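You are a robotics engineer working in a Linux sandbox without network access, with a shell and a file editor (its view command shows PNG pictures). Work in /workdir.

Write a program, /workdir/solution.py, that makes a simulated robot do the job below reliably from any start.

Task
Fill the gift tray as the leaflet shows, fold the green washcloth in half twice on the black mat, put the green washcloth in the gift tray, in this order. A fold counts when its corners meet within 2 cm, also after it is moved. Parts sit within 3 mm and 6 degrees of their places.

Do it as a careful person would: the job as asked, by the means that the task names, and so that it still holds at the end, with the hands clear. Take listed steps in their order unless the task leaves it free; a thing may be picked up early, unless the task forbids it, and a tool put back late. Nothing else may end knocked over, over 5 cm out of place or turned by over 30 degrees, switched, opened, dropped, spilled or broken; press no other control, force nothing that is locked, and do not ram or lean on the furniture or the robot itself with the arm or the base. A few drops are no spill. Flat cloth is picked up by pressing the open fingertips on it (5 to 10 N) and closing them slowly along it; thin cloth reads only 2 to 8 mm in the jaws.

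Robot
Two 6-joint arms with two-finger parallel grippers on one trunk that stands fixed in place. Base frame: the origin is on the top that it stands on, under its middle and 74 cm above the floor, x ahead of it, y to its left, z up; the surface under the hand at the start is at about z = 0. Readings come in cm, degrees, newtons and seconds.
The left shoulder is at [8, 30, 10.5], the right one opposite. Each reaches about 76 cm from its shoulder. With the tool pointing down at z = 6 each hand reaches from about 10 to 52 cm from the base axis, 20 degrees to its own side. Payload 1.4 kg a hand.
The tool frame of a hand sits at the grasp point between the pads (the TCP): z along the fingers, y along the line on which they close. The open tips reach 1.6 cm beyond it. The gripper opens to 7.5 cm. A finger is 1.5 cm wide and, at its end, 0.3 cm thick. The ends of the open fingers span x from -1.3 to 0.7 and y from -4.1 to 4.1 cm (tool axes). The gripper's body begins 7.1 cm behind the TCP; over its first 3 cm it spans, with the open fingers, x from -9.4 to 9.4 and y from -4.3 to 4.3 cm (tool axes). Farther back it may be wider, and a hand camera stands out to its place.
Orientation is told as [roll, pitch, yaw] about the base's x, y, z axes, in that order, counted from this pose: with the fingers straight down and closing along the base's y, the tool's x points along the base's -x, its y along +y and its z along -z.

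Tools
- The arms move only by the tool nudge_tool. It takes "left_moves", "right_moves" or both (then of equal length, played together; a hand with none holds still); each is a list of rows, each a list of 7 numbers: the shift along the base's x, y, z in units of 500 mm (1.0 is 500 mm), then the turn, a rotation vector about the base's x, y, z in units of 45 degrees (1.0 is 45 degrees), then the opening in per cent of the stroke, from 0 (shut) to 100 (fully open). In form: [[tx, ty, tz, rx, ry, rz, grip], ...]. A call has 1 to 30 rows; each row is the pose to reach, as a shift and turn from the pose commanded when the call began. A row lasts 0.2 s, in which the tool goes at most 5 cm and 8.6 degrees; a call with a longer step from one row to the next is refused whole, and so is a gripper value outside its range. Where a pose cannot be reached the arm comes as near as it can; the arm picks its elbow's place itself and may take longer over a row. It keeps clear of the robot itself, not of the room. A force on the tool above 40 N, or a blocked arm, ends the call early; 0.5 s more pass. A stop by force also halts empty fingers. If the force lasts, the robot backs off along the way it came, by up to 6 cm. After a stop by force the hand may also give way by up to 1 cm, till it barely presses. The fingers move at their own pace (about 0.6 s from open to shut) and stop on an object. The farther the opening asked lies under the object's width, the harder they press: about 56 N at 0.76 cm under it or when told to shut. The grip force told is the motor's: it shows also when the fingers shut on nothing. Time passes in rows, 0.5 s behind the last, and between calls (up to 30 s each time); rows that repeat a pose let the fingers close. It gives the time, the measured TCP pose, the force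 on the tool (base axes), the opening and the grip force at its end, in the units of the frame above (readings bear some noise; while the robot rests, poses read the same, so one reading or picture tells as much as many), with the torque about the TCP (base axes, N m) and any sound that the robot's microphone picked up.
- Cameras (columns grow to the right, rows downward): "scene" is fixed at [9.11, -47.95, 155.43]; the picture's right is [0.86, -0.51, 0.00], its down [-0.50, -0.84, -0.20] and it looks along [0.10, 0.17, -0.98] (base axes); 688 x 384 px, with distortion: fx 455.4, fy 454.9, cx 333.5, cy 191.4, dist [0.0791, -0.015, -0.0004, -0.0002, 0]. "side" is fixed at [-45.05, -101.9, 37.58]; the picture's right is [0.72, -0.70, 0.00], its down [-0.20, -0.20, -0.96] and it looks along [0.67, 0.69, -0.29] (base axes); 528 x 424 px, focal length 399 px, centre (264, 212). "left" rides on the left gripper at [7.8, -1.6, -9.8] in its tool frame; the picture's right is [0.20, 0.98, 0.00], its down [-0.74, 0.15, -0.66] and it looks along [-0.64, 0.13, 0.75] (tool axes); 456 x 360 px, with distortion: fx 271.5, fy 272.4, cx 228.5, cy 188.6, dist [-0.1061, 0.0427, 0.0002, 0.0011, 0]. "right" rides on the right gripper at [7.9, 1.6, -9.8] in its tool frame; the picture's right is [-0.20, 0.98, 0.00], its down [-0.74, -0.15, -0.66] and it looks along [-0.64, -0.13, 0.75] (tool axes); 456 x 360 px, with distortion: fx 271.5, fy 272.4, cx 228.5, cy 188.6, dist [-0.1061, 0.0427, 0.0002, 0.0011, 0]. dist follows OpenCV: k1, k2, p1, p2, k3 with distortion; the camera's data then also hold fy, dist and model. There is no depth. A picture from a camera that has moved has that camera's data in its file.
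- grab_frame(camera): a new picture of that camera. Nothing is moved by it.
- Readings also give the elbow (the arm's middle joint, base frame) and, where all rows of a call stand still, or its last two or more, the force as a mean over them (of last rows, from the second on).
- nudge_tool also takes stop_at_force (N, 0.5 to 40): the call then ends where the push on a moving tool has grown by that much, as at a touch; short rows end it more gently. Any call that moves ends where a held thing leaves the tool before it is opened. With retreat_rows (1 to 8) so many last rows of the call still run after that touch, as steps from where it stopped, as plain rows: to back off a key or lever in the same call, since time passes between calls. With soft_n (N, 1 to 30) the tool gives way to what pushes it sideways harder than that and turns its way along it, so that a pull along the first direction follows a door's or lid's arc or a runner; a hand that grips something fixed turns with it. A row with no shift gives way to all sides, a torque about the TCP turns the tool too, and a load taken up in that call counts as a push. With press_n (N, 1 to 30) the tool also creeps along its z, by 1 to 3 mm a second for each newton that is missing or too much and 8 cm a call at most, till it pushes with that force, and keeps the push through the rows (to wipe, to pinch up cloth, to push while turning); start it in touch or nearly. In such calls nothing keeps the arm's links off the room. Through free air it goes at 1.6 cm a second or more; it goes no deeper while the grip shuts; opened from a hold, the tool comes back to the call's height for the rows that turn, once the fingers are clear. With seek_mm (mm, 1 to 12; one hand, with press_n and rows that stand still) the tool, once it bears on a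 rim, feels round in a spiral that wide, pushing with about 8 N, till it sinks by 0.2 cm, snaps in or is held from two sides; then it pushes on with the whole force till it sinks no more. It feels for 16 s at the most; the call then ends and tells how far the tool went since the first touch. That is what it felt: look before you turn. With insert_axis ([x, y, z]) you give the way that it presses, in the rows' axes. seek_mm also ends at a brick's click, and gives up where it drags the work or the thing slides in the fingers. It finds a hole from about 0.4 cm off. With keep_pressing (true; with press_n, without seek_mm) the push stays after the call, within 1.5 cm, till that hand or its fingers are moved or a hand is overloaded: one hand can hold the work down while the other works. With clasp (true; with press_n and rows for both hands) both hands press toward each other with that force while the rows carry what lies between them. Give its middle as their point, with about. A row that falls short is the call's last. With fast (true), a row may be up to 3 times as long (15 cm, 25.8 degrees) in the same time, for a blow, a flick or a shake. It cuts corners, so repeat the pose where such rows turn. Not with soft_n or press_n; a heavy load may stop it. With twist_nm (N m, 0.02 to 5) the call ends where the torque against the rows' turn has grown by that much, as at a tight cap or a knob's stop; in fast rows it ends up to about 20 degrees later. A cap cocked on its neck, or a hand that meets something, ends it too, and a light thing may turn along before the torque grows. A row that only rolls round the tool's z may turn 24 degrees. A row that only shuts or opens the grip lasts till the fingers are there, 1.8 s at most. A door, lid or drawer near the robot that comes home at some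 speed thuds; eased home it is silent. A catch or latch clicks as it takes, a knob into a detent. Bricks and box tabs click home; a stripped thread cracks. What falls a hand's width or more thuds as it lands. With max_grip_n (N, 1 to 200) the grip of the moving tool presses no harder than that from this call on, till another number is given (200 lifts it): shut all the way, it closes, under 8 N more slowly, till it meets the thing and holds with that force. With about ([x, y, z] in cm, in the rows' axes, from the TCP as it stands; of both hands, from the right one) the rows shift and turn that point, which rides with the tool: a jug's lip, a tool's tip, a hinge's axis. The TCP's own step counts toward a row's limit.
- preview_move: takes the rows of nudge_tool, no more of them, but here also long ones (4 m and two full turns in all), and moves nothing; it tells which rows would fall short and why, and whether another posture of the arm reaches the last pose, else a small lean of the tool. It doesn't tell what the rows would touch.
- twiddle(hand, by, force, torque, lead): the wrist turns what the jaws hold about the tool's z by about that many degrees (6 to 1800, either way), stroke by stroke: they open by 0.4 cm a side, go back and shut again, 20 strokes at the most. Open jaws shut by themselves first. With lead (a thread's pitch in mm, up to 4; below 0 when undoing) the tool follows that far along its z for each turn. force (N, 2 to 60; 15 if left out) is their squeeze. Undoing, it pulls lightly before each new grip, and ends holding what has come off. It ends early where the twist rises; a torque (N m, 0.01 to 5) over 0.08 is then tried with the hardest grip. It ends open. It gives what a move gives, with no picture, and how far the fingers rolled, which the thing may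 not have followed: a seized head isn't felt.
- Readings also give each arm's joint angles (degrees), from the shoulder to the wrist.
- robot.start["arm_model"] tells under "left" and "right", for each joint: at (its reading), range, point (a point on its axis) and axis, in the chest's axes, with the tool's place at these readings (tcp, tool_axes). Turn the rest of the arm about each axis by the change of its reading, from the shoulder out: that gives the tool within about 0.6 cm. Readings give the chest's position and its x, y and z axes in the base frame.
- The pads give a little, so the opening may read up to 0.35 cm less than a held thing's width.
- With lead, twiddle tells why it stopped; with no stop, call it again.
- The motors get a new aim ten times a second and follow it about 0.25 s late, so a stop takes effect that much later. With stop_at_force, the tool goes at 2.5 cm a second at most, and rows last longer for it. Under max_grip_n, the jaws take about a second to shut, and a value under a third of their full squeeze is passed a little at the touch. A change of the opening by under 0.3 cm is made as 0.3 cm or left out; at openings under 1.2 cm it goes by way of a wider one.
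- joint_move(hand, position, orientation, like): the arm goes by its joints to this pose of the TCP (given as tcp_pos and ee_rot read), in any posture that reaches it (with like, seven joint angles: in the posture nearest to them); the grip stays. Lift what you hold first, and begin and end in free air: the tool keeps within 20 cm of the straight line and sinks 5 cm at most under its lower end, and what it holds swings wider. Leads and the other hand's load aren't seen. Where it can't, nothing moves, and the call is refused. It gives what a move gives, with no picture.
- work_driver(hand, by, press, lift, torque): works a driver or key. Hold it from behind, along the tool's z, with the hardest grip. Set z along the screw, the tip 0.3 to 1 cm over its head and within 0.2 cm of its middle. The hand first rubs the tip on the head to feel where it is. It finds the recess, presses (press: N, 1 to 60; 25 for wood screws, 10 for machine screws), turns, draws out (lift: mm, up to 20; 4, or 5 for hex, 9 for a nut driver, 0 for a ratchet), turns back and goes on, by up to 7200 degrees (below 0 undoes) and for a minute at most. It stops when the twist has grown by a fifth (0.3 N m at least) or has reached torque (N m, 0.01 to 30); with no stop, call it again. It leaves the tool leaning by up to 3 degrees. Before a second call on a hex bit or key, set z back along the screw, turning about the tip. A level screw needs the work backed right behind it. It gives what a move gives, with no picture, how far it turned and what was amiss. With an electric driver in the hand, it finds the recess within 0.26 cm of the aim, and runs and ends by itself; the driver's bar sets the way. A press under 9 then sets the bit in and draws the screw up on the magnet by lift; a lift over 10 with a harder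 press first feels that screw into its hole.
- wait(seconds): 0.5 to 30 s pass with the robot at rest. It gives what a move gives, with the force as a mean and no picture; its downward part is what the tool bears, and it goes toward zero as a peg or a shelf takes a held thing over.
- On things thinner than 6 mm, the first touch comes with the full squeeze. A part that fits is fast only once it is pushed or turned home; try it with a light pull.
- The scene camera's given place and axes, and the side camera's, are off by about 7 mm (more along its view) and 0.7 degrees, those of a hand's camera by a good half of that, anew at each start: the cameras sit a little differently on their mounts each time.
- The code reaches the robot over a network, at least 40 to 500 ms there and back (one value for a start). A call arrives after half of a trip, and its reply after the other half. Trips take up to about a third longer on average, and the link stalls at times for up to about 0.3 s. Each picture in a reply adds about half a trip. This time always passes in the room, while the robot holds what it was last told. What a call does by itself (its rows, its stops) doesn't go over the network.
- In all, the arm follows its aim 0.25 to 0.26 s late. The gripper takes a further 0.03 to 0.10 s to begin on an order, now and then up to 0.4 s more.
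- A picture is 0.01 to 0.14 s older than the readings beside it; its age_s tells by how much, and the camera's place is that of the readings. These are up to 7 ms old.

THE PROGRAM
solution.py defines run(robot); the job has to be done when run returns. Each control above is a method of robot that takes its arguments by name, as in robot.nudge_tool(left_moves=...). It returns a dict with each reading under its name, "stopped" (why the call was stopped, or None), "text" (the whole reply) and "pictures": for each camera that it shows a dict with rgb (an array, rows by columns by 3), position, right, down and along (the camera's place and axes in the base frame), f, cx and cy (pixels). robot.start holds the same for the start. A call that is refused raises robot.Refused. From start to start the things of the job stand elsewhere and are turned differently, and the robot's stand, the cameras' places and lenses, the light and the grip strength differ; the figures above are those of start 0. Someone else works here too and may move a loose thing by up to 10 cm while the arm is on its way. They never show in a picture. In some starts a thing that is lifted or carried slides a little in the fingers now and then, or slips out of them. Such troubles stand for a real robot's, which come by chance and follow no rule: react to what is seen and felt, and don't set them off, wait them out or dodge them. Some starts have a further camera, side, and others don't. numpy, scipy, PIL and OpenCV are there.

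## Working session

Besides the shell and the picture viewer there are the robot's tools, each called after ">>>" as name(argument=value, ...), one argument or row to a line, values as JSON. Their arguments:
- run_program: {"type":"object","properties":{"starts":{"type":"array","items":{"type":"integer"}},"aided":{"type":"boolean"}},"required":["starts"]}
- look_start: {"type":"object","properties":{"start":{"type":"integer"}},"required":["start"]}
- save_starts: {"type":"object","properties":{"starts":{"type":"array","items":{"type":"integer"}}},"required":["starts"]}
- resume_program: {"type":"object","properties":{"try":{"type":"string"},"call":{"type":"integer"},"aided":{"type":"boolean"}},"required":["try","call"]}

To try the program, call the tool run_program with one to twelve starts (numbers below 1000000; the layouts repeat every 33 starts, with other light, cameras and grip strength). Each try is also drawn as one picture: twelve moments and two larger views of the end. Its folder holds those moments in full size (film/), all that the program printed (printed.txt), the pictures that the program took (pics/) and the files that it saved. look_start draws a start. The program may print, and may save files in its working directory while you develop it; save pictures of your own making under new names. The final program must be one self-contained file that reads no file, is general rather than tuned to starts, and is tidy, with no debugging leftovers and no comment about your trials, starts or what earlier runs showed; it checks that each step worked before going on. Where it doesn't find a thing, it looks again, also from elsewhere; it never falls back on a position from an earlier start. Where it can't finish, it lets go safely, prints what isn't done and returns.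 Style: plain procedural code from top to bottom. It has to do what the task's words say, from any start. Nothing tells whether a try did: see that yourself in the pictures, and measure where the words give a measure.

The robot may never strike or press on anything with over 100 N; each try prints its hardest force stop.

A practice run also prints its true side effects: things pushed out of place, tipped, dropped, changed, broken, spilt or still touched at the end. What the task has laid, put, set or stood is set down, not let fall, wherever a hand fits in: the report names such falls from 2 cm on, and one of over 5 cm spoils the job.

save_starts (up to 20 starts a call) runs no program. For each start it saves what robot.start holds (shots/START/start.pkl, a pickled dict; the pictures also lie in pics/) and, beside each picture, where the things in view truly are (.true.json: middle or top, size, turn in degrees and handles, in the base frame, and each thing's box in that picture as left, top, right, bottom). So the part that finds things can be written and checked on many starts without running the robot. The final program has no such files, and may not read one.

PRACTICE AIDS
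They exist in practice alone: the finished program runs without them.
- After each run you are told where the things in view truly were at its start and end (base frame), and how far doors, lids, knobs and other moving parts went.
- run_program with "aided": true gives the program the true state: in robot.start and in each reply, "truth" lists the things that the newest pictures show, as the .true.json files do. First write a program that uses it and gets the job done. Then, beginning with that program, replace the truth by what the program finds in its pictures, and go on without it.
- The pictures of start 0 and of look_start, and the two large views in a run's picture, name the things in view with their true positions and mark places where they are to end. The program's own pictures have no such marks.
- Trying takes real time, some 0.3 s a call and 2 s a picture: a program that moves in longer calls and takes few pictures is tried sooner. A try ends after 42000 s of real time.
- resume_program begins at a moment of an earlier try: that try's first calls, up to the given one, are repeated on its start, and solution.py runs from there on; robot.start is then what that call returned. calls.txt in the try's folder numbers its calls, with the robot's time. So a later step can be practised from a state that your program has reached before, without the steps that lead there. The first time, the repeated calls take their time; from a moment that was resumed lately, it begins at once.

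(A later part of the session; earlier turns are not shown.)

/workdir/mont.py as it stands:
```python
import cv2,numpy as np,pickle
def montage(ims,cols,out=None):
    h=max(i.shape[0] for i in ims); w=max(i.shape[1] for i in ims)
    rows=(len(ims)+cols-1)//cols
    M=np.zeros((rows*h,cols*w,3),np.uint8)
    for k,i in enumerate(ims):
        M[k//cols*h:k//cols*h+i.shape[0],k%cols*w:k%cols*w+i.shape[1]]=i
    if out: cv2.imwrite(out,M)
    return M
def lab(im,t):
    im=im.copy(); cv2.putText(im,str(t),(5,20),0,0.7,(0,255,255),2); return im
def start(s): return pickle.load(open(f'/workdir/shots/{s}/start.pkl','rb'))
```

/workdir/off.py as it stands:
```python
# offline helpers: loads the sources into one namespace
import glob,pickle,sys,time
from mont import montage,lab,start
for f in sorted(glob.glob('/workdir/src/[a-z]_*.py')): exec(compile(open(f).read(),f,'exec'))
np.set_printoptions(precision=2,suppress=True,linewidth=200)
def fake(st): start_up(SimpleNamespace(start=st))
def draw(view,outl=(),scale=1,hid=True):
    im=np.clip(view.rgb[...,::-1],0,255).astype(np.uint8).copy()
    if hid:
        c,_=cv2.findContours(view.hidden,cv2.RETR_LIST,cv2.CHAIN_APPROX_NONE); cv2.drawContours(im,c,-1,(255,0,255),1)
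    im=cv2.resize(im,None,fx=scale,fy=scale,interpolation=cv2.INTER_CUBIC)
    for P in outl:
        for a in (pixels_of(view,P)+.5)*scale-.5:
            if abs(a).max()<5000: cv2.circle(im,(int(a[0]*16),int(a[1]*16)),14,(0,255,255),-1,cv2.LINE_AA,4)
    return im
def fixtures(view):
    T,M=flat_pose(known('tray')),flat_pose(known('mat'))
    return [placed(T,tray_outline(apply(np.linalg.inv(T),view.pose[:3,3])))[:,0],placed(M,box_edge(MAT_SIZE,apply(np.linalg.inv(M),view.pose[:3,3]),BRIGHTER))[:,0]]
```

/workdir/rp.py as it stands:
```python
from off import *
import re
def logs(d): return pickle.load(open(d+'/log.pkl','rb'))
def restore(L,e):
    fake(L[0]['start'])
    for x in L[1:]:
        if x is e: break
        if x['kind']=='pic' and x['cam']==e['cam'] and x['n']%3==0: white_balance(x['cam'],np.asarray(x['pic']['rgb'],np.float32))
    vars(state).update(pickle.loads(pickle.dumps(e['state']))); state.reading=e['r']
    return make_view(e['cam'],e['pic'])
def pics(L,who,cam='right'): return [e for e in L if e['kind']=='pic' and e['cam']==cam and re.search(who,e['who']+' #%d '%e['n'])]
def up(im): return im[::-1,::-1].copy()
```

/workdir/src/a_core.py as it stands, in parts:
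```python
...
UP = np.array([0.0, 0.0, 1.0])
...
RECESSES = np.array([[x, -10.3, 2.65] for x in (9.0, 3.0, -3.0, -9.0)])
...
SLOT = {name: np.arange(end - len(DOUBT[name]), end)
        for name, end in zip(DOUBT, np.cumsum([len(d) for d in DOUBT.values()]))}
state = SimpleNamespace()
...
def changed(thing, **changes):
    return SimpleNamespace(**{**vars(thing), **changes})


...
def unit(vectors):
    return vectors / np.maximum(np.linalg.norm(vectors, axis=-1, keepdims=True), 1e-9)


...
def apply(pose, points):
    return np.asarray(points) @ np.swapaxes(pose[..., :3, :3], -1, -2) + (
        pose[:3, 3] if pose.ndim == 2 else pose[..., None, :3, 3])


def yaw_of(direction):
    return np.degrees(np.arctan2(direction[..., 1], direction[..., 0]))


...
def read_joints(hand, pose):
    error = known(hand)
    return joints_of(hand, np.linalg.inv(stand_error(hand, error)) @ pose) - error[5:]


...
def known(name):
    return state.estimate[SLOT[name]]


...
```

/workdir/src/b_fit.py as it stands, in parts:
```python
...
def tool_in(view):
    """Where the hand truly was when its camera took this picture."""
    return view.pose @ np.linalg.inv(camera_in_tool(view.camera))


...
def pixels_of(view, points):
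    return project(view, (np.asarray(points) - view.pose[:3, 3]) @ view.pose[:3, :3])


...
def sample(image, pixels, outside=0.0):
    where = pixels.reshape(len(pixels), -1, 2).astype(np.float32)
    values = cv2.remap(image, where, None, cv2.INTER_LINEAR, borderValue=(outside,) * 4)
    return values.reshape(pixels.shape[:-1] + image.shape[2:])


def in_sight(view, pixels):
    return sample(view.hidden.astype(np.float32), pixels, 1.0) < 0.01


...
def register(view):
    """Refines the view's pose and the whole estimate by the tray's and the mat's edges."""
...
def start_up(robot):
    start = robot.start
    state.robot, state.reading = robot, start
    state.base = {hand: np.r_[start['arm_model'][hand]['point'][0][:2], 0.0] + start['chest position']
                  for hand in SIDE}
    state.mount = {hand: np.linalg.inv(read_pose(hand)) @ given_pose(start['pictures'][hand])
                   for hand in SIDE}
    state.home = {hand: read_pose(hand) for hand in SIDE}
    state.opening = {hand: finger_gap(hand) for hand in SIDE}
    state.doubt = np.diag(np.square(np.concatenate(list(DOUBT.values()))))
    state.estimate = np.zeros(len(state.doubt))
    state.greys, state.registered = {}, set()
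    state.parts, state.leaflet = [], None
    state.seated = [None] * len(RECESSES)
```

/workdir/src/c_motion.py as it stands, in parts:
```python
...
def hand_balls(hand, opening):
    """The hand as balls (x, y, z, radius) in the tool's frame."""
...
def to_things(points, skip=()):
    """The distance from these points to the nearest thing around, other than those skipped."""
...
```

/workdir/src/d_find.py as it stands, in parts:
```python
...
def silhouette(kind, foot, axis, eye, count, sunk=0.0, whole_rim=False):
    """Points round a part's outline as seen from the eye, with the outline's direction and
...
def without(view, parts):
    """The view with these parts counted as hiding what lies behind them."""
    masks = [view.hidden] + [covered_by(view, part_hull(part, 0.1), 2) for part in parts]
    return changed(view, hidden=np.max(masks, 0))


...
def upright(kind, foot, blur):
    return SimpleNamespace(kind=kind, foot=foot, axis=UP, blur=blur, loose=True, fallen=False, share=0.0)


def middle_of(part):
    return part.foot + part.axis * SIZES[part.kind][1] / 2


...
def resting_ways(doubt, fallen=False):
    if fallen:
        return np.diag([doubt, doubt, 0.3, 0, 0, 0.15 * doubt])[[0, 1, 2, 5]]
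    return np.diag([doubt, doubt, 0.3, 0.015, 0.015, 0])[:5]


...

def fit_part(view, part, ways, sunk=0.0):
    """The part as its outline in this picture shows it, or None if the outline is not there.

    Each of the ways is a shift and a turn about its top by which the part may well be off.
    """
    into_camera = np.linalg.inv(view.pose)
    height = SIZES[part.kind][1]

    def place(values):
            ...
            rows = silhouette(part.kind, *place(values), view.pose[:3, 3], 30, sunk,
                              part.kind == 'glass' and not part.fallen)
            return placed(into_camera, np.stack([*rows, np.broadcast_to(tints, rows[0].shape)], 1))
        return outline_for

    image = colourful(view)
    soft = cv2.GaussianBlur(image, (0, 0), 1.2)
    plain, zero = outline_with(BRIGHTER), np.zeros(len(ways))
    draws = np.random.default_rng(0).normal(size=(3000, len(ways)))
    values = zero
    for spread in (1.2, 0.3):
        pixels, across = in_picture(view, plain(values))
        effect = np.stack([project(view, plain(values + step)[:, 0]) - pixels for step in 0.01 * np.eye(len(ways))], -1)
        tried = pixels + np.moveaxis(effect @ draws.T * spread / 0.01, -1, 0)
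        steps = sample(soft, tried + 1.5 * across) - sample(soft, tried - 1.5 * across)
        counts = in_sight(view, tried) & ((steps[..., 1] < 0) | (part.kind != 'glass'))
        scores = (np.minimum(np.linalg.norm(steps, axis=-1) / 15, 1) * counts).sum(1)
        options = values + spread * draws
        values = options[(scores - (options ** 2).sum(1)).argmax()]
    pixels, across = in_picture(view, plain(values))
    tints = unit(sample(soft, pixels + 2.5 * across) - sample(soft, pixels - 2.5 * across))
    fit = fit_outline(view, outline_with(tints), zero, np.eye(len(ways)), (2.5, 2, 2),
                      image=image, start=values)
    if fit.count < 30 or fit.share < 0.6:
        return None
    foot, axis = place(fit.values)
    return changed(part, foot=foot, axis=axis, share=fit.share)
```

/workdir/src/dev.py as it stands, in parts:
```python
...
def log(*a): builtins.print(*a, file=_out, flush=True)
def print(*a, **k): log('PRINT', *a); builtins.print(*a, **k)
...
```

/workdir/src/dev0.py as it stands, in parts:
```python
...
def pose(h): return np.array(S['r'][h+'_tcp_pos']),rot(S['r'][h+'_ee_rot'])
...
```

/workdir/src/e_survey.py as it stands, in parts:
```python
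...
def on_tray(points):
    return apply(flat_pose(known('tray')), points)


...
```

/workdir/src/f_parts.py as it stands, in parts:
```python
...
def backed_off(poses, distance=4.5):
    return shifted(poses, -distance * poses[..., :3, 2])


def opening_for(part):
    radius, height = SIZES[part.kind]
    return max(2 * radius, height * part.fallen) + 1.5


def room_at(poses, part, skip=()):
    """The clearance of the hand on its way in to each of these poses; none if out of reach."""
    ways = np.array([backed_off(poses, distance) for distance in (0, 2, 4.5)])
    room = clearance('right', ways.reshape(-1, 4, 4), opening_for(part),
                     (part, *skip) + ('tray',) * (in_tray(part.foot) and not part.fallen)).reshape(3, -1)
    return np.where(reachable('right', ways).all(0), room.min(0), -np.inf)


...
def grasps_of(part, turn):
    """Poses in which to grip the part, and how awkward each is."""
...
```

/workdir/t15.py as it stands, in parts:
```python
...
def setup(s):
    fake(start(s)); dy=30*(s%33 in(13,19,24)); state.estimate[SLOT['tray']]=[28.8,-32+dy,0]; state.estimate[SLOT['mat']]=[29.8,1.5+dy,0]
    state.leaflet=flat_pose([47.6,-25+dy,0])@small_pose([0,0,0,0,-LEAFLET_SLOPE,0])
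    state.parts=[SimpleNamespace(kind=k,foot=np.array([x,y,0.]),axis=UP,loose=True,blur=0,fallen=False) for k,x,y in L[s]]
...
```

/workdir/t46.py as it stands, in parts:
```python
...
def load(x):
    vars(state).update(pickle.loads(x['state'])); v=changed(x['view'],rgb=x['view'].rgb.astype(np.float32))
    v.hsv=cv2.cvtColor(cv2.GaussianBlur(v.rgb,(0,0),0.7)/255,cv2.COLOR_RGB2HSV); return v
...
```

```bash
cd /workdir && sed -n 96,135p runs/018_start59/out.txt | cut -c1-210; cat > t56.py <<'E'
from rp import *
import off
off.log=print
L=logs('runs/018_start59'); ims=[]
for e in pics(L,'#(72|80|84|86|88) '):
    v=restore(L,e); ok=register(v); print(e['n'],e['who'],ok,v.fit.share,v.fit.count,known('tray')*[1,1,57.3],[ (t['centre'],t.get('turn_deg')) for t in e['truth'] if t['name']=='gift tray'][:1])
    part=upright('glass',on_tray(RECESSES[3]*[1,1,0]+UP*1.6),0)
    ims.append(lab(up(draw(v,fixtures(v)+[silhouette('glass',part.foot,UP,v.pose[:3,3],20,1.2,True)[0]],1.3)),str(e['n'])))
cv2.imwrite('v/a.png',montage(ims,3))
E
python3 t56.py
```

```text
#67 t=138.2 17r 10s  | r [31.96, -66.94, 7.76] [-0.3, -6.8, -51.5] F[-7.8, 11.0, -4.6] g6.53  
#68 pic right close_in<take<seat
close_in glass [ 33.46 -68.04   0.  ] [-0.02  0.16  0.3 ] 0.86
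#69 t=141.4 5r 6s  | r [32.69, -67.33, 3.68] [-0.4, -6.7, -52.3] F[2.5, -2.9, 2.1] g6.53  
#70 t=142.6 1r 2s  | r [32.41, -67.29, 3.22] [-0.5, -6.1, -52.5] F[7.0, -10.2, 1.5] g6.53  
#71 t=144.8 3r 5s {'max_grip_n': 30} | r [32.4, -67.24, 3.05] [-0.6, -5.7, -52.3] F[0.6, -1.3, 1.1] g4.92  
#72 pic right see_held<take<seat
  held (array([ 0.25, -0.04,  2.74]), array([ -7.37,   0.54, -56.82]), 0.91)
took glass True
#73 t=151.1 21r 17s  | r [19.69, -41.77, 7.83] [1.5, -5.6, 1.4] F[0.7, -1.3, 0.2] g4.92  
#74 pic right see_held<bring<set_down
  held (array([ 0.36, -0.06,  2.66]), array([ -8.64,   0.64, -56.64]), 0.87)
bring glass miss [-0.35 -0.06  1.86] axis [1.03 0.52] reg 0.87 86
#75 t=153.3 2r 5s  | r [19.92, -41.66, 5.88] [2.0, -6.3, 1.7] F[0.2, -0.1, 2.2] g4.92  
#76 pic right see_held<bring<set_down
  held (array([ 0.34, -0.05,  2.73]), array([ -8.91,   0.57, -56.6 ]), 0.86)
bring glass miss [-0.02  0.13 -0.13] axis [ 0.37 -0.22] reg 0.94 80
#77 t=155.5 1r 5s  | r [19.95, -41.64, 5.87] [2.3, -6.6, 1.7] F[0.0, -0.4, -1.2] g4.92  
#78 pic right see_held<bring<set_down
  held (array([ 0.34, -0.05,  2.72]), array([ -8.85,   0.6 , -56.61]), 0.86)
bring glass miss [ 0.03  0.2  -0.14] axis [ 0.14 -0.42] reg 0.93 86
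#79 t=157.5 1r 6s  | r [19.87, -41.75, 5.9] [2.1, -6.4, 1.4] F[0.6, 0.8, -1.7] g4.92  
#80 pic right see_held<bring<set_down
  held (array([ 0.34, -0.05,  2.73]), array([ -8.94,   0.53, -56.6 ]), 0.86)
bring glass miss [-0.04  0.1  -0.14] axis [ 0.31 -0.42] reg 0.95 83
#81 t=161.3 10r 15s {'press_n': 5, 'insert_axis': [0, 0, -1]} | r [20.05, -41.87, 4.49] [1.7, -7.0, 1.4] F[0.4, -0.9, 6.3] g4.92  
lowered glass depth 1.56 left 0.16
#82 t=162.9 2r 8s  | r [20.05, -41.84, 4.51] [1.8, -7.1, 1.3] F[1.2, 0.5, 6.3] g6.5  
#83 t=164.5 3r 8s  | r [19.29, -41.81, 8.1] [2.0, -6.8, 1.2] F[0.0, 1.7, -2.6] g6.53  
#84 pic right shows_at<set_down<seat
placed glass None
#85 t=168.6 10r 8s  | r [19.66, -41.69, 13.38] [0.0, 8.9, -37.3] F[-2.7, 0.7, -1.5] g7.49  
#86 pic right shows_at<set_down<seat
placed glass None
#87 t=171.7 6r 7s  | r [19.57, -41.96, 13.3] [1.4, 9.2, -8.2] F[-0.1, -1.0, 0.5] g7.49  
#88 pic right shows_at<set_down<seat
placed glass None
#89 t=174.8 6r 6s  | r [19.45, -41.83, 13.16] [-0.1, 9.0, -37.8] F[0.2, 0.3, 0.1] g7.49  
#90 pic right look_from<search<seat
#91 t=179.8 8r 11s  | r [24.62, -29.11, 13.18] [0.4, 4.0, 5.5] F[0.0, -1.3, -1.3] g7.49  Traceback (most recent call last):
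  File "/workdir/t56.py", line 6, in <module>
    v=restore(L,e); ok=register(v); print(e['n'],e['who'],ok,v.fit.share,v.fit.count,known('tray')*[1,1,57.3],[ (t['centre'],t.get('turn_deg')) for t in e['truth'] if t['name']=='gift tray'][:1])
                                                                                                                 ~^^^^^^^^^^
KeyError: 'centre'
```

```bash
cd /workdir && sed -i "s/\[ (t\['centre'\],t.get('turn_deg')) for t in e\['truth'\] if t\['name'\]=='gift tray'\]\[:1\]/[{k:x for k,x in t.items() if k in('centre','top','yaw','turn')} for t in e['truth'] if t['name']=='gift tray']/" t56.py && python3 t56.py
```

```text
72 see_held<take<seat False 0.0 0 [ 29.94 -31.9   -0.28] [{'top': [28.8, -28.4, 0.6], 'yaw': -90.0}]
80 see_held<bring<set_down True 0.8103448275862069 94 [ 29.99 -31.93  -0.14] [{'top': [28.8, -28.4, 0.6], 'yaw': -90.0}, {'centre': [28.8, -32.0, 1.4], 'yaw': -90.0}]
84 shows_at<set_down<seat True 0.8814814814814815 119 [ 29.89 -32.12   0.43] [{'top': [28.5, -28.7, 0.6], 'yaw': -89.0}, {'centre': [28.6, -32.3, 1.4], 'yaw': -89.0}]
86 shows_at<set_down<seat True 0.9649122807017544 55 [ 29.85 -32.1    0.46] [{'top': [28.5, -28.7, 0.6], 'yaw': -89.0}, {'centre': [28.6, -32.3, 1.4], 'yaw': -89.0}]
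88 shows_at<set_down<seat True 0.979381443298969 95 [ 29.8  -32.08   0.58] [{'top': [28.5, -28.7, 0.6], 'yaw': -89.0}, {'centre': [28.6, -32.3, 1.4], 'yaw': -89.0}]
```

View /workdir/v/a.png

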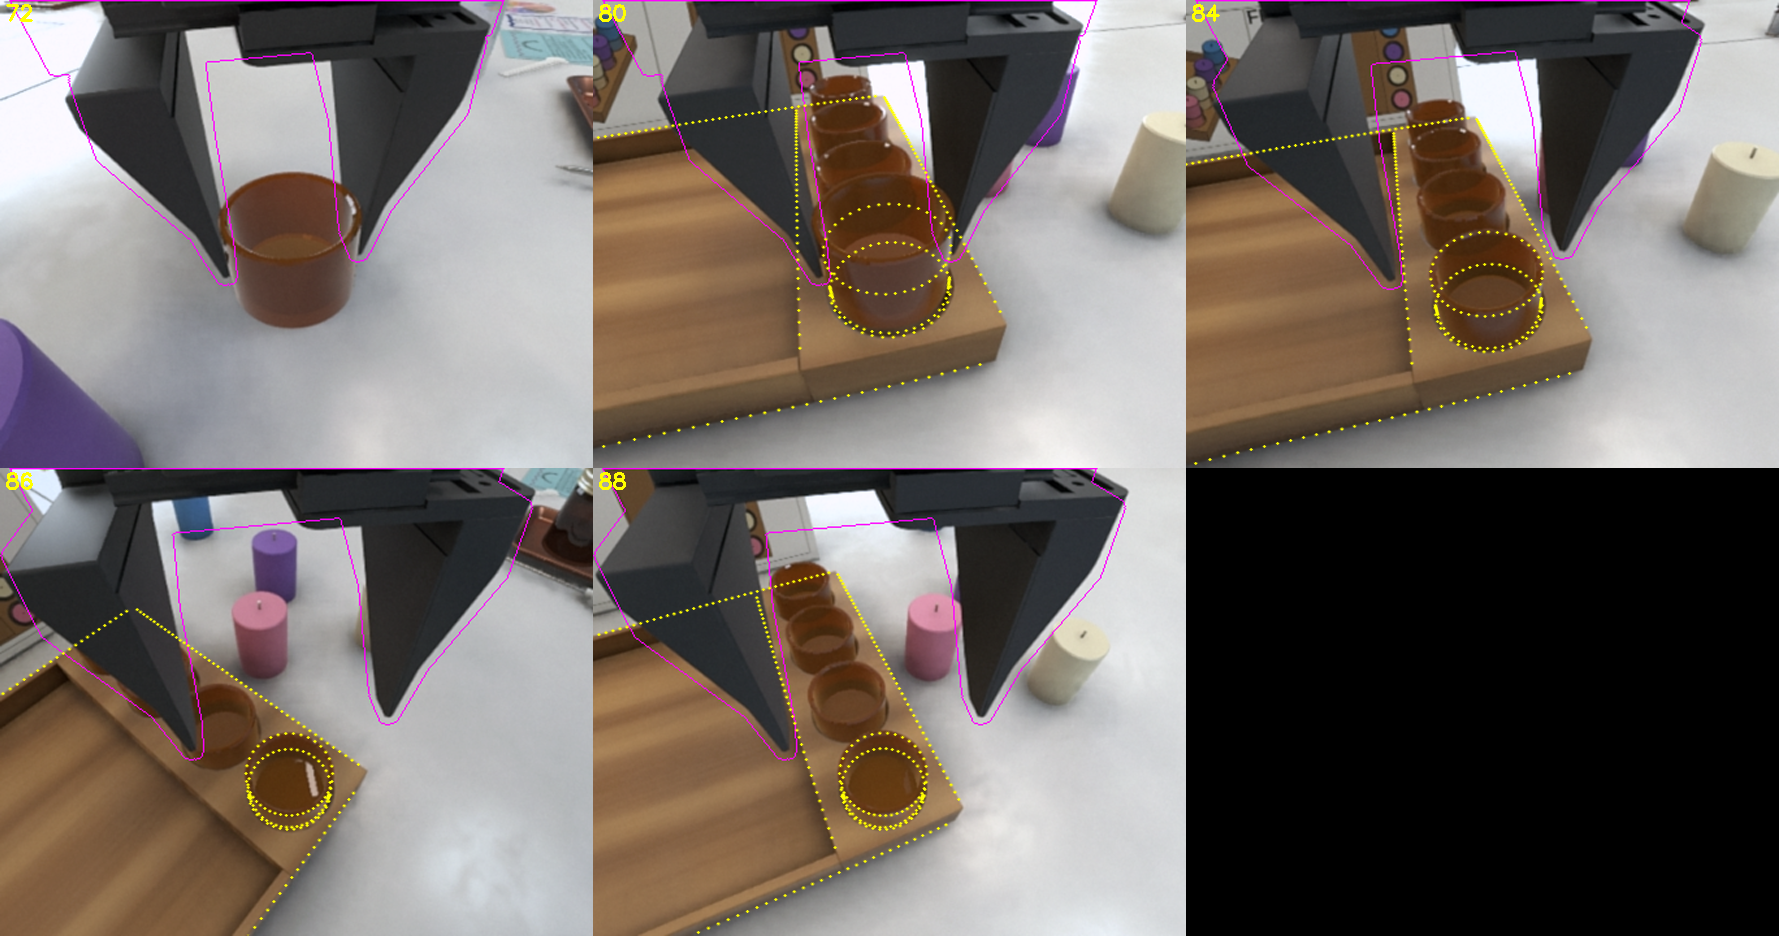

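```bash
cd /workdir && cat > t57.py <<'E'
from rp import *
import glob
for d in sorted(glob.glob('runs/%s_*'%sys.argv[1])):
    L=logs(d); last=None; prev=None; o=[]
    for i,e in enumerate(L):
        if e['kind']!='pic' or not e['truth']: continue
        t=[t for t in e['truth'] if t['name']=='gift tray' and 'top' in t]
        if not t: continue
        now=np.r_[t[0]['top'][:2],t[0]['yaw']]
        if last is not None and abs(now-last).max()>0.05:
            k=sum(s is not None for s in e['state']['seated']); nc=sum(s is not None and s.kind!='glass' for s in e['state']['seated'])
            mv=[x for x in L[prev:i] if x['kind']=='move']; pr=[j for j,x in enumerate(mv) if 'press_n' in x['args']]
            dr=''
            if pr:
                a=(mv[pr[0]-1]['r'] if pr[0] else L[prev]['r']); b=mv[pr[0]]['r']; dr='drift %s rot %s->%s'%((np.array(b['right_tcp_pos'])-a['right_tcp_pos']),a['right_ee_rot'],b['right_ee_rot'])
            o.append('   #%d %s g%d c%d %s %s'%(e['n'],e['who'][:20],k,nc,now-last,dr))
        last=now; prev=i
    print(d,*o,sep='\n')
E
python3 t57.py 018
```

```text
runs/018_start23
runs/018_start26
   #86 shows_at<set_down<se g3 c0 [-0.4 -0.4  1. ] drift [-0.04 -0.07 -1.6 ] rot [2.1, -6.4, 1.8]->[2.0, -6.8, 1.8]
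   #141 look_from<search<sea g4 c2 [0.1 0.  0. ] 
runs/018_start45
   #70 shows_at<set_down<se g2 c0 [ 0.  -0.1  0. ] drift [ 0.05 -0.01 -1.52] rot [2.6, -11.5, 1.8]->[2.4, -11.6, 2.0]
runs/018_start55
   #93 shows_at<set_down<se g3 c0 [-0.1 -0.2  1. ] drift [-0.06 -0.01 -1.52] rot [0.3, -18.9, 2.0]->[0.0, -19.2, 2.1]
runs/018_start56
   #61 shows_at<set_down<se g2 c0 [-0.1 -0.1  0. ] drift [-0.02  0.04 -1.68] rot [-0.8, -6.8, -1.8]->[-1.2, -6.9, -1.6]
   #75 shows_at<set_down<se g3 c0 [-0.3 -0.4  2. ] drift [-0.02 -0.09 -1.55] rot [-2.0, -20.8, -1.0]->[-1.8, -21.2, -1.2]
runs/018_start57
runs/018_start58
runs/018_start59
   #84 shows_at<set_down<se g3 c0 [-0.3 -0.3  1. ] drift [ 0.18 -0.12 -1.41] rot [2.1, -6.4, 1.4]->[1.7, -7.0, 1.4]
runs/018_start60
runs/018_start61
   #32 shows_at<set_down<se g0 c0 [ 0.1 -0.1  0. ] drift [ 0.05 -0.08 -1.49] rot [0.0, -2.5, -2.9]->[-0.1, -2.8, -3.1]
   #45 shows_at<set_down<se g1 c0 [ 0.  -0.1  0. ] drift [ 0.1  -0.12 -1.3 ] rot [0.3, -1.6, -3.5]->[0.0, -2.1, -3.4]
   #77 shows_at<set_down<se g3 c0 [-0.3 -0.4  1. ] drift [ 0.02 -0.1  -1.33] rot [1.2, -14.9, -4.1]->[1.0, -15.2, -4.1]
runs/018_start62
runs/018_start65
```

```bash
cd /workdir && cat > t58.py <<'E'
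from rp import *
import glob
rows=[]
for d in sorted(glob.glob('runs/015_*')+glob.glob('runs/018_*')):
    L=logs(d); tr={}
    for e in L:
        if e['kind']=='pic' and e['truth']:
            t=[t for t in e['truth'] if t['name']=='gift tray' and 'top' in t]
            if t: tr[e['n']]=np.r_[t[0]['top'][:2]]
    n=0; held=None; low=None
    for l in open(d+'/out.txt'):
        if l[0]=='#': n=int(l.split()[0][1:])
        if l.startswith('  held (array'): held=np.array(re.findall(r'-?\d+\.\d*',l),float)[:6]
        if l.startswith('lowered glass'): low=(n,float(l.split()[3]),float(l.split()[-1]))
        if l.startswith('placed') and low:
            b=[k for k in tr if k<low[0]]; a=[k for k in tr if k>low[0]]
            foot,ax=held[:3],unit(held[3:]); 
            h=min((np.array(p)-foot)@ax for p in ([-0.7,3,1.45],[-0.7,-3,1.45],[.7,3,1.4],[.7,-3,1.4]))+1.6-2.8
            if low[1]>1.0 and a: rows.append((h,np.linalg.norm(tr[min(a)]-tr[max(b)]),low[2],np.degrees(np.arctan2(ax[0],-ax[2])),-foot@ax,d[5:],low[0]))
            low=None
for r in sorted(rows)[:40]: print('tip %.2f moved %.2f left %.2f lean %.0f high %.2f'%r[:5],r[5:])
R=np.array([r[:5] for r in rows]); print(len(R),np.percentile(R[:,4],[0,10,50,90,100]),R[R[:,0]>.45,1].max())
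E
python3 t58.py
```

```text
tip -0.44 moved 0.64 left 0.46 lean -21 high 2.35 ('015_start23', 104)
tip -0.36 moved 0.50 left 0.37 lean -22 high 2.43 ('015_start31', 89)
tip -0.14 moved 0.50 left 0.27 lean -18 high 2.64 ('018_start61', 74)
tip -0.08 moved 0.50 left 0.18 lean -20 high 2.69 ('018_start56', 72)
tip -0.05 moved 0.42 left 0.13 lean -17 high 2.74 ('015_start30', 108)
tip 0.00 moved 0.10 left 0.17 lean -13 high 2.75 ('018_start45', 67)
tip 0.03 moved 0.42 left 0.16 lean -9 high 2.75 ('018_start59', 81)
tip 0.05 moved 0.10 left 0.08 lean -5 high 2.73 ('015_start30', 76)
tip 0.06 moved 0.22 left 0.09 lean -18 high 2.82 ('018_start55', 90)
tip 0.11 moved 0.14 left 0.00 lean -5 high 2.78 ('018_start56', 58)
tip 0.13 moved 0.57 left 0.05 lean -9 high 2.84 ('018_start26', 83)
tip 0.14 moved 0.00 left 0.20 lean -8 high 2.87 ('015_start28', 105)
tip 0.16 moved 0.00 left 0.06 lean -5 high 2.86 ('018_start26', 50)
tip 0.18 moved 0.00 left 0.09 lean -6 high 2.87 ('015_start31', 54)
tip 0.18 moved 0.00 left 0.04 lean -6 high 2.90 ('015_start23', 57)
tip 0.18 moved 0.00 left 0.05 lean -5 high 2.84 ('018_start45', 38)
tip 0.18 moved 0.10 left 0.06 lean -9 high 2.90 ('015_start26', 73)
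tip 0.21 moved 0.14 left -0.00 lean -18 high 3.00 ('015_start22', 81)
tip 0.22 moved 0.00 left 0.16 lean -6 high 2.90 ('015_start21', 36)
tip 0.24 moved 0.00 left 0.09 lean -9 high 2.95 ('018_start55', 72)
tip 0.25 moved 0.00 left 0.05 lean -5 high 2.91 ('015_start32', 37)
tip 0.26 moved 0.10 left -0.07 lean -5 high 2.96 ('018_start61', 42)
tip 0.26 moved 0.00 left 0.09 lean -6 high 2.94 ('015_start28', 33)
tip 0.27 moved 0.14 left 0.05 lean -5 high 2.95 ('018_start61', 29)
tip 0.28 moved 0.00 left 0.06 lean -6 high 2.97 ('018_start61', 55)
tip 0.28 moved 0.00 left 0.05 lean -7 high 3.01 ('018_start23', 180)
tip 0.28 moved 0.00 left 0.06 lean -6 high 2.96 ('015_start46', 86)
tip 0.28 moved 0.00 left 0.07 lean -5 high 2.96 ('018_start45', 53)
tip 0.28 moved 0.10 left -0.02 lean -5 high 2.95 ('015_start25', 67)
tip 0.28 moved 0.00 left 0.02 lean -5 high 2.96 ('015_start27', 42)
tip 0.30 moved 0.00 left -0.01 lean -5 high 2.99 ('015_start21', 64)
tip 0.31 moved 0.00 left 0.03 lean -5 high 3.00 ('015_start23', 37)
tip 0.31 moved 0.00 left 0.07 lean -5 high 2.98 ('015_start31', 39)
tip 0.32 moved 0.00 left -0.06 lean -6 high 3.00 ('018_start62', 56)
tip 0.32 moved 0.00 left -0.07 lean -9 high 3.01 ('015_start22', 49)
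tip 0.32 moved 0.00 left 0.11 lean -6 high 3.02 ('015_start23', 76)
tip 0.33 moved 0.00 left 0.00 lean -6 high 2.99 ('015_start30', 51)
tip 0.33 moved 0.00 left -0.04 lean -5 high 2.99 ('018_start59', 50)
tip 0.33 moved 0.00 left 0.10 lean -6 high 3.02 ('015_start31', 71)
tip 0.33 moved 0.00 left 0.03 lean -10 high 3.05 ('018_start65', 66)
93 [2.35 2.83 3.06 3.27 3.69] 0.0
```

```bash
cd /workdir && cat > t59.py <<'E'
from rp import *
import glob,off
src=open('src/d_find.py').read(); exec(src[src.index('def fit_part'):].replace('fit.share < 0.6','fit.share < 0.0'),vars(off)); fit_part=off.fit_part
out=[]
def cue(v,foot):
    rim=silhouette('glass',foot,UP,v.pose[:3,3],12,1.2)[0]; mid=foot+UP*2.6
    px=pixels_of(v,(mid+.88*(rim-mid))[:,None]); ins=sample(v.rgb,px)[in_sight(v,px)]
    g=on_tray(np.array([[x,y,2.8] for x in np.linspace(-11.5,11.5,24) for y in(-13.7,-6.9)])); px=pixels_of(v,g[:,None]); ok=in_sight(without(v,state.parts),px); w=sample(v.rgb,px)[ok]
    a,b=np.median(ins,0),np.median(w,0) if len(w) else np.ones(3)
    return a[1]/a[0],b[1]/b[0],a[1]/b[1]
for d in sorted(glob.glob('runs/015_*')+glob.glob('runs/018_*')):
    L=logs(d)
    for e in pics(L,'^shows_at'):
        p=e['state']['parts'][-1]
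        if p.kind!='glass' or p.foot[2]<1: continue
        if not hasattr(p,'fallen'):
            for q in e['state']['parts']: q.fallen=False; q.share=0
        v=restore(L,e); register(v); k=sum(s is not None for s in state.seated); o=[]
        for r in (k,k+1):
            if r>3: o+=[np.nan]*4; continue
            part=upright('glass',on_tray(RECESSES[r]*[1,1,0]+UP*1.6),0); s=fit_part(v,part,resting_ways(.2),1.2)
            o+=[s.share if s else 0,*cue(v,part.foot)]
        out.append(o); 
        if o[0]<.72 or o[4]>.45: print(d[5:],e['n'],k,np.array(o),flush=True)
O=np.array(out); np.save('v/O.npy',O); print(len(O)); print(np.nanpercentile(O,[0,5,50,95,100],axis=0))
E
time python3 t59.py
```

```text
015_start21 39 0 [0.62 0.61 0.76 0.51 0.   0.75 0.76 0.87]
015_start21 67 2 [0.72 0.62 0.76 0.51 0.   0.77 0.76 1.01]
015_start22 67 2 [0.7  0.6  0.75 0.51 0.   0.77 0.75 1.01]
015_start23 40 0 [0.65 0.58 0.78 0.45 0.   0.72 0.78 0.59]
015_start23 60 1 [0.56 0.58 0.78 0.45 0.   0.74 0.78 0.65]
015_start23 62 1 [0.78 0.6  0.78 0.48 0.56 0.71 0.78 0.63]
015_start23 79 2 [0.57 0.6  0.79 0.49 0.   0.77 0.79 0.67]
015_start23 81 2 [0.72 0.62 0.79 0.55 0.53 0.73 0.79 0.64]
015_start23 107 3 [0.65 0.58 0.81 0.4   nan  nan  nan  nan]
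015_start25 70 2 [0.67 0.63 0.76 0.52 0.   0.76 0.76 0.75]
015_start26 76 2 [0.72 0.64 0.78 0.54 0.   0.76 0.78 0.81]
015_start27 91 3 [0.71 0.62 0.78 0.52  nan  nan  nan  nan]
015_start28 108 3 [0.68 0.65 0.77 0.57  nan  nan  nan  nan]
015_start31 57 1 [0.67 0.59 0.76 0.48 0.   0.75 0.76 0.89]
015_start31 74 2 [0.68 0.63 0.78 0.52 0.   0.77 0.78 0.98]
015_start31 92 3 [0.71 0.58 0.78 0.43  nan  nan  nan  nan]
015_start32 40 0 [0.69 0.6  0.75 0.52 0.   0.74 0.75 0.9 ]
015_start46 38 0 [0.65 0.6  0.73 0.57 0.   0.75 0.73 0.9 ]
015_start46 76 2 [0.61 0.58 0.77 0.47 0.   0.76 0.77 0.82]
018_start23 35 0 [0.62 0.58 0.78 0.46 0.   0.7  0.78 0.6 ]
018_start23 57 1 [0.65 0.59 0.79 0.46 0.   0.72 0.79 0.66]
018_start23 105 2 [0.54 0.61 0.79 0.47 0.   0.75 0.79 0.66]
018_start23 107 2 [0.72 0.62 0.78 0.56 0.53 0.72 0.78 0.66]
018_start23 183 3 [0.62 0.63 0.8  0.51  nan  nan  nan  nan]
018_start23 185 3 [0.68 0.69 0.77 0.7   nan  nan  nan  nan]
018_start26 35 0 [0.68 0.6  0.76 0.52 0.   0.76 0.76 0.79]
018_start26 53 1 [0.71 0.62 0.77 0.53 0.   0.76 0.77 0.77]
018_start26 72 2 [0.68 0.63 0.77 0.56 0.   0.79 0.77 1.1 ]
018_start45 41 0 [0.72 0.59 0.77 0.49 0.   0.77 0.77 0.93]
018_start45 70 2 [0.65 0.59 0.79 0.45 0.   0.79 0.79 0.89]
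018_start55 45 0 [0.66 0.61 0.76 0.53 0.   0.74 0.76 0.84]
018_start56 75 3 [0.71 0.6  0.79 0.44  nan  nan  nan  nan]
018_start57 41 0 [0.7  0.58 0.76 0.52 0.   0.74 0.76 0.84]
018_start59 39 0 [0.68 0.59 0.74 0.5  0.   0.74 0.74 0.88]
018_start59 84 3 [0.49 0.63 0.77 0.52  nan  nan  nan  nan]
018_start59 86 3 [0.56 0.62 0.75 0.59  nan  nan  nan  nan]
018_start59 88 3 [0.53 0.61 0.77 0.51  nan  nan  nan  nan]
018_start60 44 0 [0.72 0.61 0.78 0.55 0.   0.75 0.78 0.9 ]
018_start61 77 3 [0.66 0.59 0.81 0.43  nan  nan  nan  nan]
018_start62 45 1 [0.68 0.62 0.78 0.51 0.   0.77 0.78 0.9 ]
99
[[0.49 0.57 0.73 0.4  0.   0.7  0.73 0.56]
 [0.57 0.58 0.75 0.45 0.   0.71 0.75 0.61]
 [0.73 0.61 0.77 0.52 0.   0.75 0.76 0.9 ]
 [0.9  0.64 0.79 0.57 0.   0.79 0.79 1.03]
 [0.96 0.69 0.81 0.7  0.56 0.79 0.79 1.1 ]]
real	0m38.907s
user	0m40.603s
sys	0m1.350s
```

```bash
cd /workdir && tail -n 16 runs/018_start62/out.txt | cut -c1-200; grep -n "close_in\|took" runs/018_start61/out.txt | sed -n 8,16p
```

```text
#56 t=99.7 10r 13s {'press_n': 5, 'insert_axis': [0, 0, -1]} | r [25.49, -42.91, 4.82] [-4.2, -5.3, 4.3] F[1.4, -1.4, 5.9] g4.88  
lowered glass depth 1.49 left -0.06
#57 t=101.0 2r 4s  | r [25.44, -42.91, 4.64] [-3.9, -4.8, 4.3] F[-0.8, -0.2, 3.4] g6.46  
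#58 t=102.4 4r 4s  | r [25.09, -42.8, 8.48] [-3.8, -4.6, 4.2] F[3.5, 0.7, -0.6] g6.46  
#59 pic right shows_at<set_down<seat
placed glass (array([-0.03,  0.04, -0.1 ]), array([ 1.33, -0.18]), 0.76)
#60 t=109.8 20r 11s  | r [54.57, -53.39, 6.71] [-10.0, -52.2, 31.4] F[-5.7, 5.7, -0.1] g6.46  
#61 pic right close_in<take<seat
close_in glass [ 57.53 -50.78   0.  ] [-0.88  0.    0.17] 0.82
#62 t=113.5 9r 7s  | r [54.45, -53.32, 6.22] [-8.8, -50.9, 41.0] F[-3.2, 2.3, 1.3] g6.46  
#63 pic right close_in<take<seat
close_in glass [ 56.65 -50.78   0.17] [ 1.14  0.28 -0.09] 0.64
took glass False
PRINT Not done: fill the gift tray, fold the washcloth, fold it again, put it in the tray (there is no room to take the glass).
#64 t=117.1 1r 6s  | l [39.49, 29.71, 11.31] [-0.2, 1.9, 0.1] F[-0.4, -0.7, 0.3] g7.51  
#65 t=121.3 17r 9s  | r [18.66, -63.86, 12.04] [-4.3, 1.6, 3.3] F[-0.5, 2.9, -1.5] g7.47  
66:close_in glass [ 15.25 -56.88   0.  ] [-0.42  0.62  0.24] 0.97
71:took glass True
87:#60 pic right close_in<take<seat
88:took glass False
92:#64 pic right close_in<take<seat
93:close_in glass [ 51.88 -51.62   0.  ] [-0.29  0.25 -0.05] 0.60
98:took glass True
118:#79 pic right close_in<take<seat
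119:close_in blue [  6.02 -67.02   0.  ] [0.07 0.49 0.1 ] 0.96
```

```bash
cd /workdir && cat > t60.py <<'E'
from t15 import *
import off
def show(s,xy,dx=0,dy=0):
    setup(s); state.parts=[changed(p,share=0) for p in state.parts]; p=min(state.parts,key=lambda p:np.linalg.norm(p.foot[:2]-xy)); p.foot=p.foot+[dx,dy,0]; state.parts=[p]
    P,c=grasps_of(p,0); r=room_at(P,p); 
    for k in np.argsort(-r)[:3]:
        W=np.array([backed_off(P[k],d) for d in (0,2,4.5)]); B=hand_balls('right',opening_for(p)); D=to_things(apply(W,B[:,:3]),[p])-B[:,3]; w,b=np.unravel_index(D.argmin(),D.shape)
        print(s,p.kind,p.foot,'room %.2f'%r[k],'yaw %.0f lean %.0f'%(yaw_of(-P[k,:3,0]),np.degrees(np.arcsin(-P[k,2,0]))),'ball',B[b],w,'%.2f'%D.min(),apply(W[w],B[b,:3]),np.degrees(read_joints('right',P[k])).round())
show(29,[57,-51.4]); show(29,[57,-51.4],.6,.6); show(12,[57.1,-51]); show(28,[50.9,-51.4]); show(32,[57.6,-52.9]); show(32,[48.9,-50.2])
L=pickle.load(open('runs/018_start62/log.pkl','rb')); e=[e for e in L if e['kind']=='pic'][-1]; print(e['state']['leaflet'][:3,3],np.degrees(np.arctan2(-e['state']['leaflet'][0,1],e['state']['leaflet'][1,1])),e['state']['estimate'][SLOT['tray']])
print(L[0]['start']['arm_model']['right']['range'])
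ims=[lab(x['pic']['rgb'][::-1,::-1,::-1].copy(),x['n']) for x in L if x['kind']=='pic' and x['n'] in(61,63)]
f=sorted(glob.glob('runs/018_start62/film/*')); print(f)
cv2.imwrite('v/a.png',montage(ims,2))
E
python3 t60.py
```

```text
29 glass [ 57.  -51.4   0. ] room 0.93 yaw 42 lean 53 ball [-9.4   5.35 -4.8   0.  ] 0 0.93 [ 54.75 -46.21  13.6 ] [-33.  57.  35.  56.  51. -67.]
29 glass [ 57.  -51.4   0. ] room 0.52 yaw 37 lean 53 ball [-9.4   5.35 -4.8   0.  ] 0 0.52 [ 55.21 -46.04  13.6 ] [-33.  52.  45.  45.  49. -59.]
29 glass [ 57.  -51.4   0. ] room 0.39 yaw 12 lean 53 ball [-6.49  5.35 -4.8   0.  ] 0 0.39 [ 55.93 -46.16  11.27] [-30.  38.  73.  10.  33. -29.]
29 glass [ 57.6 -50.8   0. ] room 0.44 yaw 43 lean 53 ball [-7.94  5.35 -4.8   0.  ] 0 0.44 [ 54.64 -46.24  12.43] [-33.  58.  33.  57.  51. -67.]
29 glass [ 57.6 -50.8   0. ] room 0.33 yaw 18 lean 53 ball [-8.   4.  -7.6  1.3] 0 0.33 [ 55.17 -47.39  14.16] [-30.  41.  68.  16.  36. -34.]
29 glass [ 57.6 -50.8   0. ] room 0.12 yaw 28 lean 49 ball [-6.49  5.35 -4.8   0.  ] 0 0.12 [ 55.64 -45.78  11.24] [-30.  47.  53.  34.  40. -47.]
12 purple [ 57.1 -51.    0. ] room 1.54 yaw 43 lean 53 ball [-5.2   4.32 -3.4   0.  ] 0 1.54 [ 54.48 -47.54  11.4 ] [-33.  57.  31.  60.  51. -67.]
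12 purple [ 57.1 -51.    0. ] room 1.33 yaw 38 lean 53 ball [-5.2   4.32 -3.4   0.  ] 0 1.33 [ 54.79 -47.33  11.4 ] [-33.  51.  42.  49.  49. -59.]
12 purple [ 57.1 -51.    0. ] room 1.17 yaw 43 lean 49 ball [-9.4   4.92 -4.8   0.  ] 0 1.17 [ 55.64 -45.66  15.44] [-32.  59.  25.  65.  47. -67.]
28 glass [ 50.9 -51.4   0. ] room 1.95 yaw 50 lean 41 ball [-0.6   3.55  1.6   0.  ] 0 1.95 [ 49.18 -47.95   2.39] [-34.  51.  42.  68.  41. -82.]
28 glass [ 50.9 -51.4   0. ] room 1.91 yaw 50 lean 37 ball [-1.5   3.75  0.4   0.  ] 0 1.91 [ 48.98 -47.87   3.78] [-33.  51.  41.  69.  37. -80.]
28 glass [ 50.9 -51.4   0. ] room 1.91 yaw 50 lean 45 ball [-0.6   3.55  1.6   0.  ] 0 1.91 [ 49.21 -47.91   2.49] [-35.  51.  44.  67.  45. -83.]
32 glass [ 57.6 -52.9   0. ] room 1.70 yaw 41 lean 53 ball [-9.4   5.35 -4.8   0.  ] 0 1.70 [ 55.46 -47.67  13.6 ] [-34.  62.  26.  60.  51. -67.]
32 glass [ 57.6 -52.9   0. ] room 1.54 yaw 11 lean 53 ball [-9.4   5.45 -7.    0.  ] 0 1.54 [ 56.62 -47.54  14.92] [-31.  41.  69.  12.  32. -29.]
32 glass [ 57.6 -52.9   0. ] room 1.50 yaw 36 lean 53 ball [-9.4   5.35 -4.8   0.  ] 0 1.50 [ 55.92 -47.5   13.6 ] [-34.  56.  39.  47.  49. -59.]
32 purple [ 48.9 -50.2   0. ] room 2.21 yaw 50 lean 53 ball [-0.6   2.82  1.6   0.  ] 0 2.21 [ 47.8  -47.13   4.72] [-38.  44.  53.  66.  53. -86.]
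32 purple [ 48.9 -50.2   0. ] room 2.20 yaw 50 lean 33 ball [-0.6   2.82  1.6   0.  ] 0 2.20 [ 47.63 -47.33   4.18] [-32.  44.  47.  69.  33. -80.]
32 purple [ 48.9 -50.2   0. ] room 2.19 yaw 50 lean 49 ball [-0.6   2.82  1.6   0.  ] 0 2.19 [ 47.78 -47.16   4.6 ] [-37.  44.  52.  66.  49. -85.]
[ 47.41 -24.51   0.  ] -0.3340648039951955 [ 27.96 -31.67   0.  ]
[[-148.0, 173.0], [-88.0, 118.0], [0.0, 0.0], [2.0, 175.0], [-88.0, 88.0], [2.0, 178.0], [-118.0, 118.0]]
['runs/018_start62/film/00_0s.png', 'runs/018_start62/film/01_13s.png', 'runs/018_start62/film/02_19s.png', 'runs/018_start62/film/03_35s.png', 'runs/018_start62/film/04_45s.png', 'runs/018_start62/film/05_56s.png', 'runs/018_start62/film/06_67s.png', 'runs/018_start62/film/07_75s.png', 'runs/018_start62/film/08_90s.png', 'runs/018_start62/film/09_101s.png', 'runs/018_start62/film/10_110s.png', 'runs/018_start62/film/11_121s.png']
```

View /workdir/v/a.png

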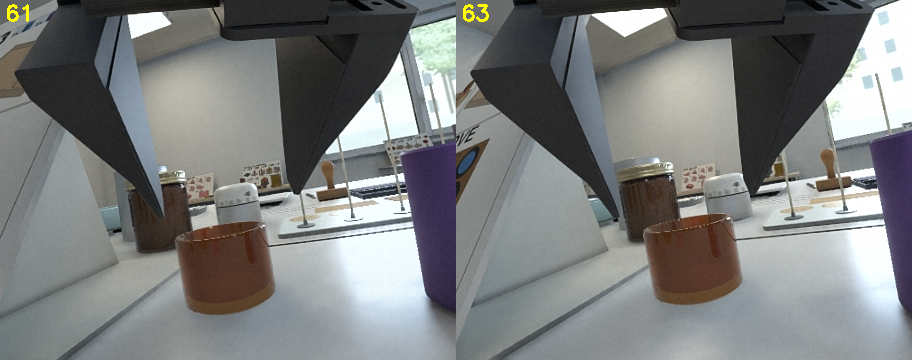

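```bash
cd /workdir && cat > t61.py <<'E'
from rp import *
import off
ims=[]
for d,ns,xy in (('runs/018_start62','#(61|63) ',[57,-51.4]),('runs/018_start61','#(60|64) ',[50.9,-51.4])):
  L=logs(d)
  for e in pics(L,ns):
    v=restore(L,e); ok=register(v); p=min(state.parts,key=lambda p:np.linalg.norm(p.foot[:2]-xy)); s=fit_part(v,p,resting_ways(.5+p.blur))
    print(e['n'],ok,p.foot,p.blur,s and (s.foot,s.axis*57.3,s.share),known('tray'))
    im=draw(v,[silhouette('glass',q.foot,q.axis,v.pose[:3,3],30,0,True)[0] for q in [s or p]],3,False); c=(pixels_of(v,middle_of(p))*3).astype(int)
    ims.append(lab(up(im[max(c[1]-200,0):c[1]+200,max(c[0]-220,0):c[0]+220]),e['n']))
cv2.imwrite('v/a.png',montage(ims,4))
E
python3 t61.py
```

```text
61 False [ 57.53 -50.78   0.  ] 0.826167191650925 (array([ 56.65, -50.78,   0.17]), array([-0.13,  0.08, 57.3 ]), np.float64(0.8083333333333333)) [ 27.96 -31.67   0.  ]
63 False [ 56.65 -50.78   0.17] 0.826167191650925 (array([ 57.79, -50.5 ,   0.08]), array([ 0.81,  0.29, 57.29]), np.float64(0.6416666666666667)) [ 27.96 -31.67   0.  ]
60 False [ 51.62 -50.88   0.  ] 0.5965815283063696 None [ 29.21 -32.23  -0.  ]
64 False [ 51.88 -51.62   0.  ] 0.5431427964111109 (array([ 51.58, -51.37,  -0.04]), array([-0.29,  1.65, 57.28]), np.float64(0.6166666666666667)) [ 29.21 -32.23  -0.  ]
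```

View /workdir/v/a.png

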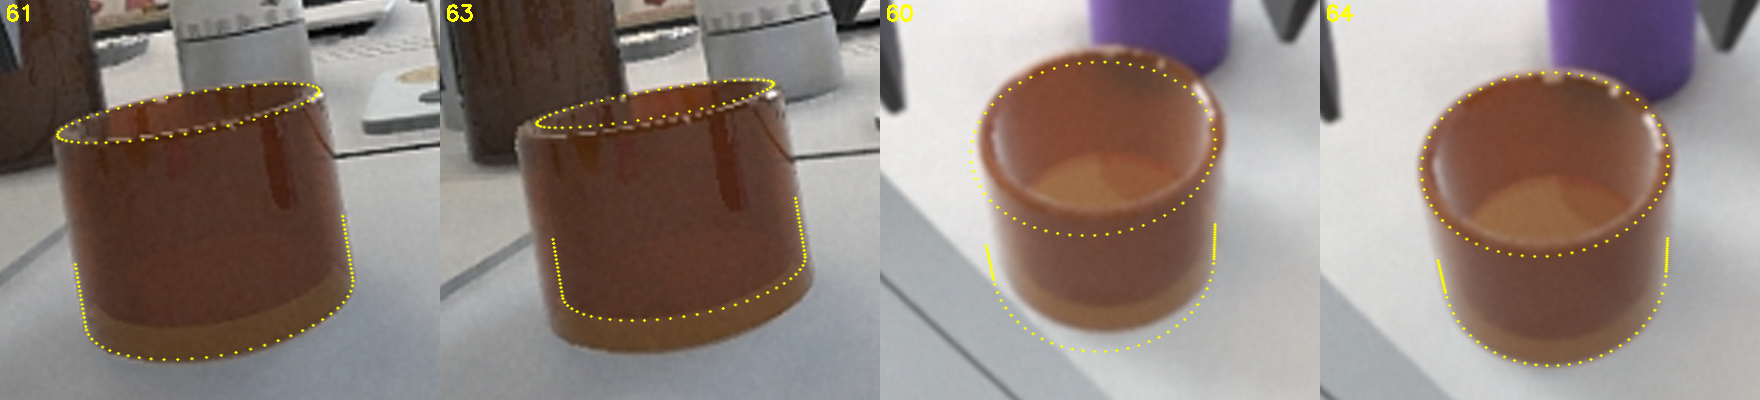

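```bash
cd /workdir && cat > t62.py <<'E'
from rp import *
import glob,off
src=open('src/d_find.py').read(); body=src[src.index('def fit_part'):].replace('fit.share < 0.6','fit.share < 0.0').replace('default_rng(0)','default_rng(SEED[0])'); off.SEED=[0]; exec(body,vars(off)); fit_part=off.fit_part
out=[]; t0=time.time(); n=0
for d in sorted(glob.glob('runs/015_*')+glob.glob('runs/018_*')):
    L=logs(d)
    for e in pics(L,'^close_in<'):
        for q in e['state']['parts']+[s for s in e['state']['seated'] if s]: q.fallen=getattr(q,'fallen',False); q.share=0
        v=restore(L,e); register(v); tcp=apply(tool_in(v),[0,0,4.5]); p=min(state.parts,key=lambda p:np.linalg.norm(p.foot[:2]-tcp[:2]))
        S=[]
        for k in range(4): off.SEED[0]=k; S.append(fit_part(v,p,resting_ways(.5+p.blur)))
        sh=np.array([s.share if s else 0 for s in S]); b=S[sh.argmax()]; dev=np.array([np.linalg.norm(s.foot-b.foot) if s else np.nan for s in S]); n+=1
        T=[t for t in e['truth'] if 'votive' in t['name'] and p.kind in t['name']]; off_=known('tray')[:2]-[28.8,-32+30*(int(d.split('start')[1])%33 in(13,19,24))]
        there=min([np.linalg.norm(np.array(t['centre'][:2])+off_-p.foot[:2]) for t in T]+[99])
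        if sh[0]<.66 or dev[0]>.3: print(d[5:],e['n'],p.kind,'there %.1f'%there,sh,dev,flush=True)
print(n,time.time()-t0)
E
python3 t62.py
```

```text
015_start21 69 glass there 6.9 [0 0 0 0] [nan nan nan nan]
015_start25 72 glass there 1.0 [0.66 0.57 0.64 0.62] [0.   1.69 0.   0.01]
015_start30 56 glass there 1.1 [0.29 0.37 0.38 0.41] [1.13 0.19 0.14 0.  ]
015_start32 42 glass there 7.3 [0 0 0 0] [nan nan nan nan]
018_start23 128 glass there 0.9 [0.43 0.45 0.42 0.42] [0.02 0.   0.03 0.02]
018_start23 136 glass there 0.9 [0.38 0.4  0.38 0.42] [0.01 0.02 0.01 0.  ]
018_start45 139 cream there 9.7 [0 0 0 0] [nan nan nan nan]
018_start56 134 pink there 5.3 [0 0 0 0] [nan nan nan nan]
018_start59 98 glass there 8.9 [0 0 0 0] [nan nan nan nan]
018_start60 59 glass there 7.9 [0 0 0 0] [nan nan nan nan]
018_start61 60 glass there 0.8 [0.57 0.56 0.57 0.54] [0.   0.   0.01 0.01]
018_start61 64 glass there 0.6 [0.62 0.64 0.61 0.64] [0.06 0.   0.05 0.03]
018_start62 63 glass there 0.6 [0.64 0.53 0.59 0.63] [0.   0.21 0.22 0.05]
215 89.74288296699524
```

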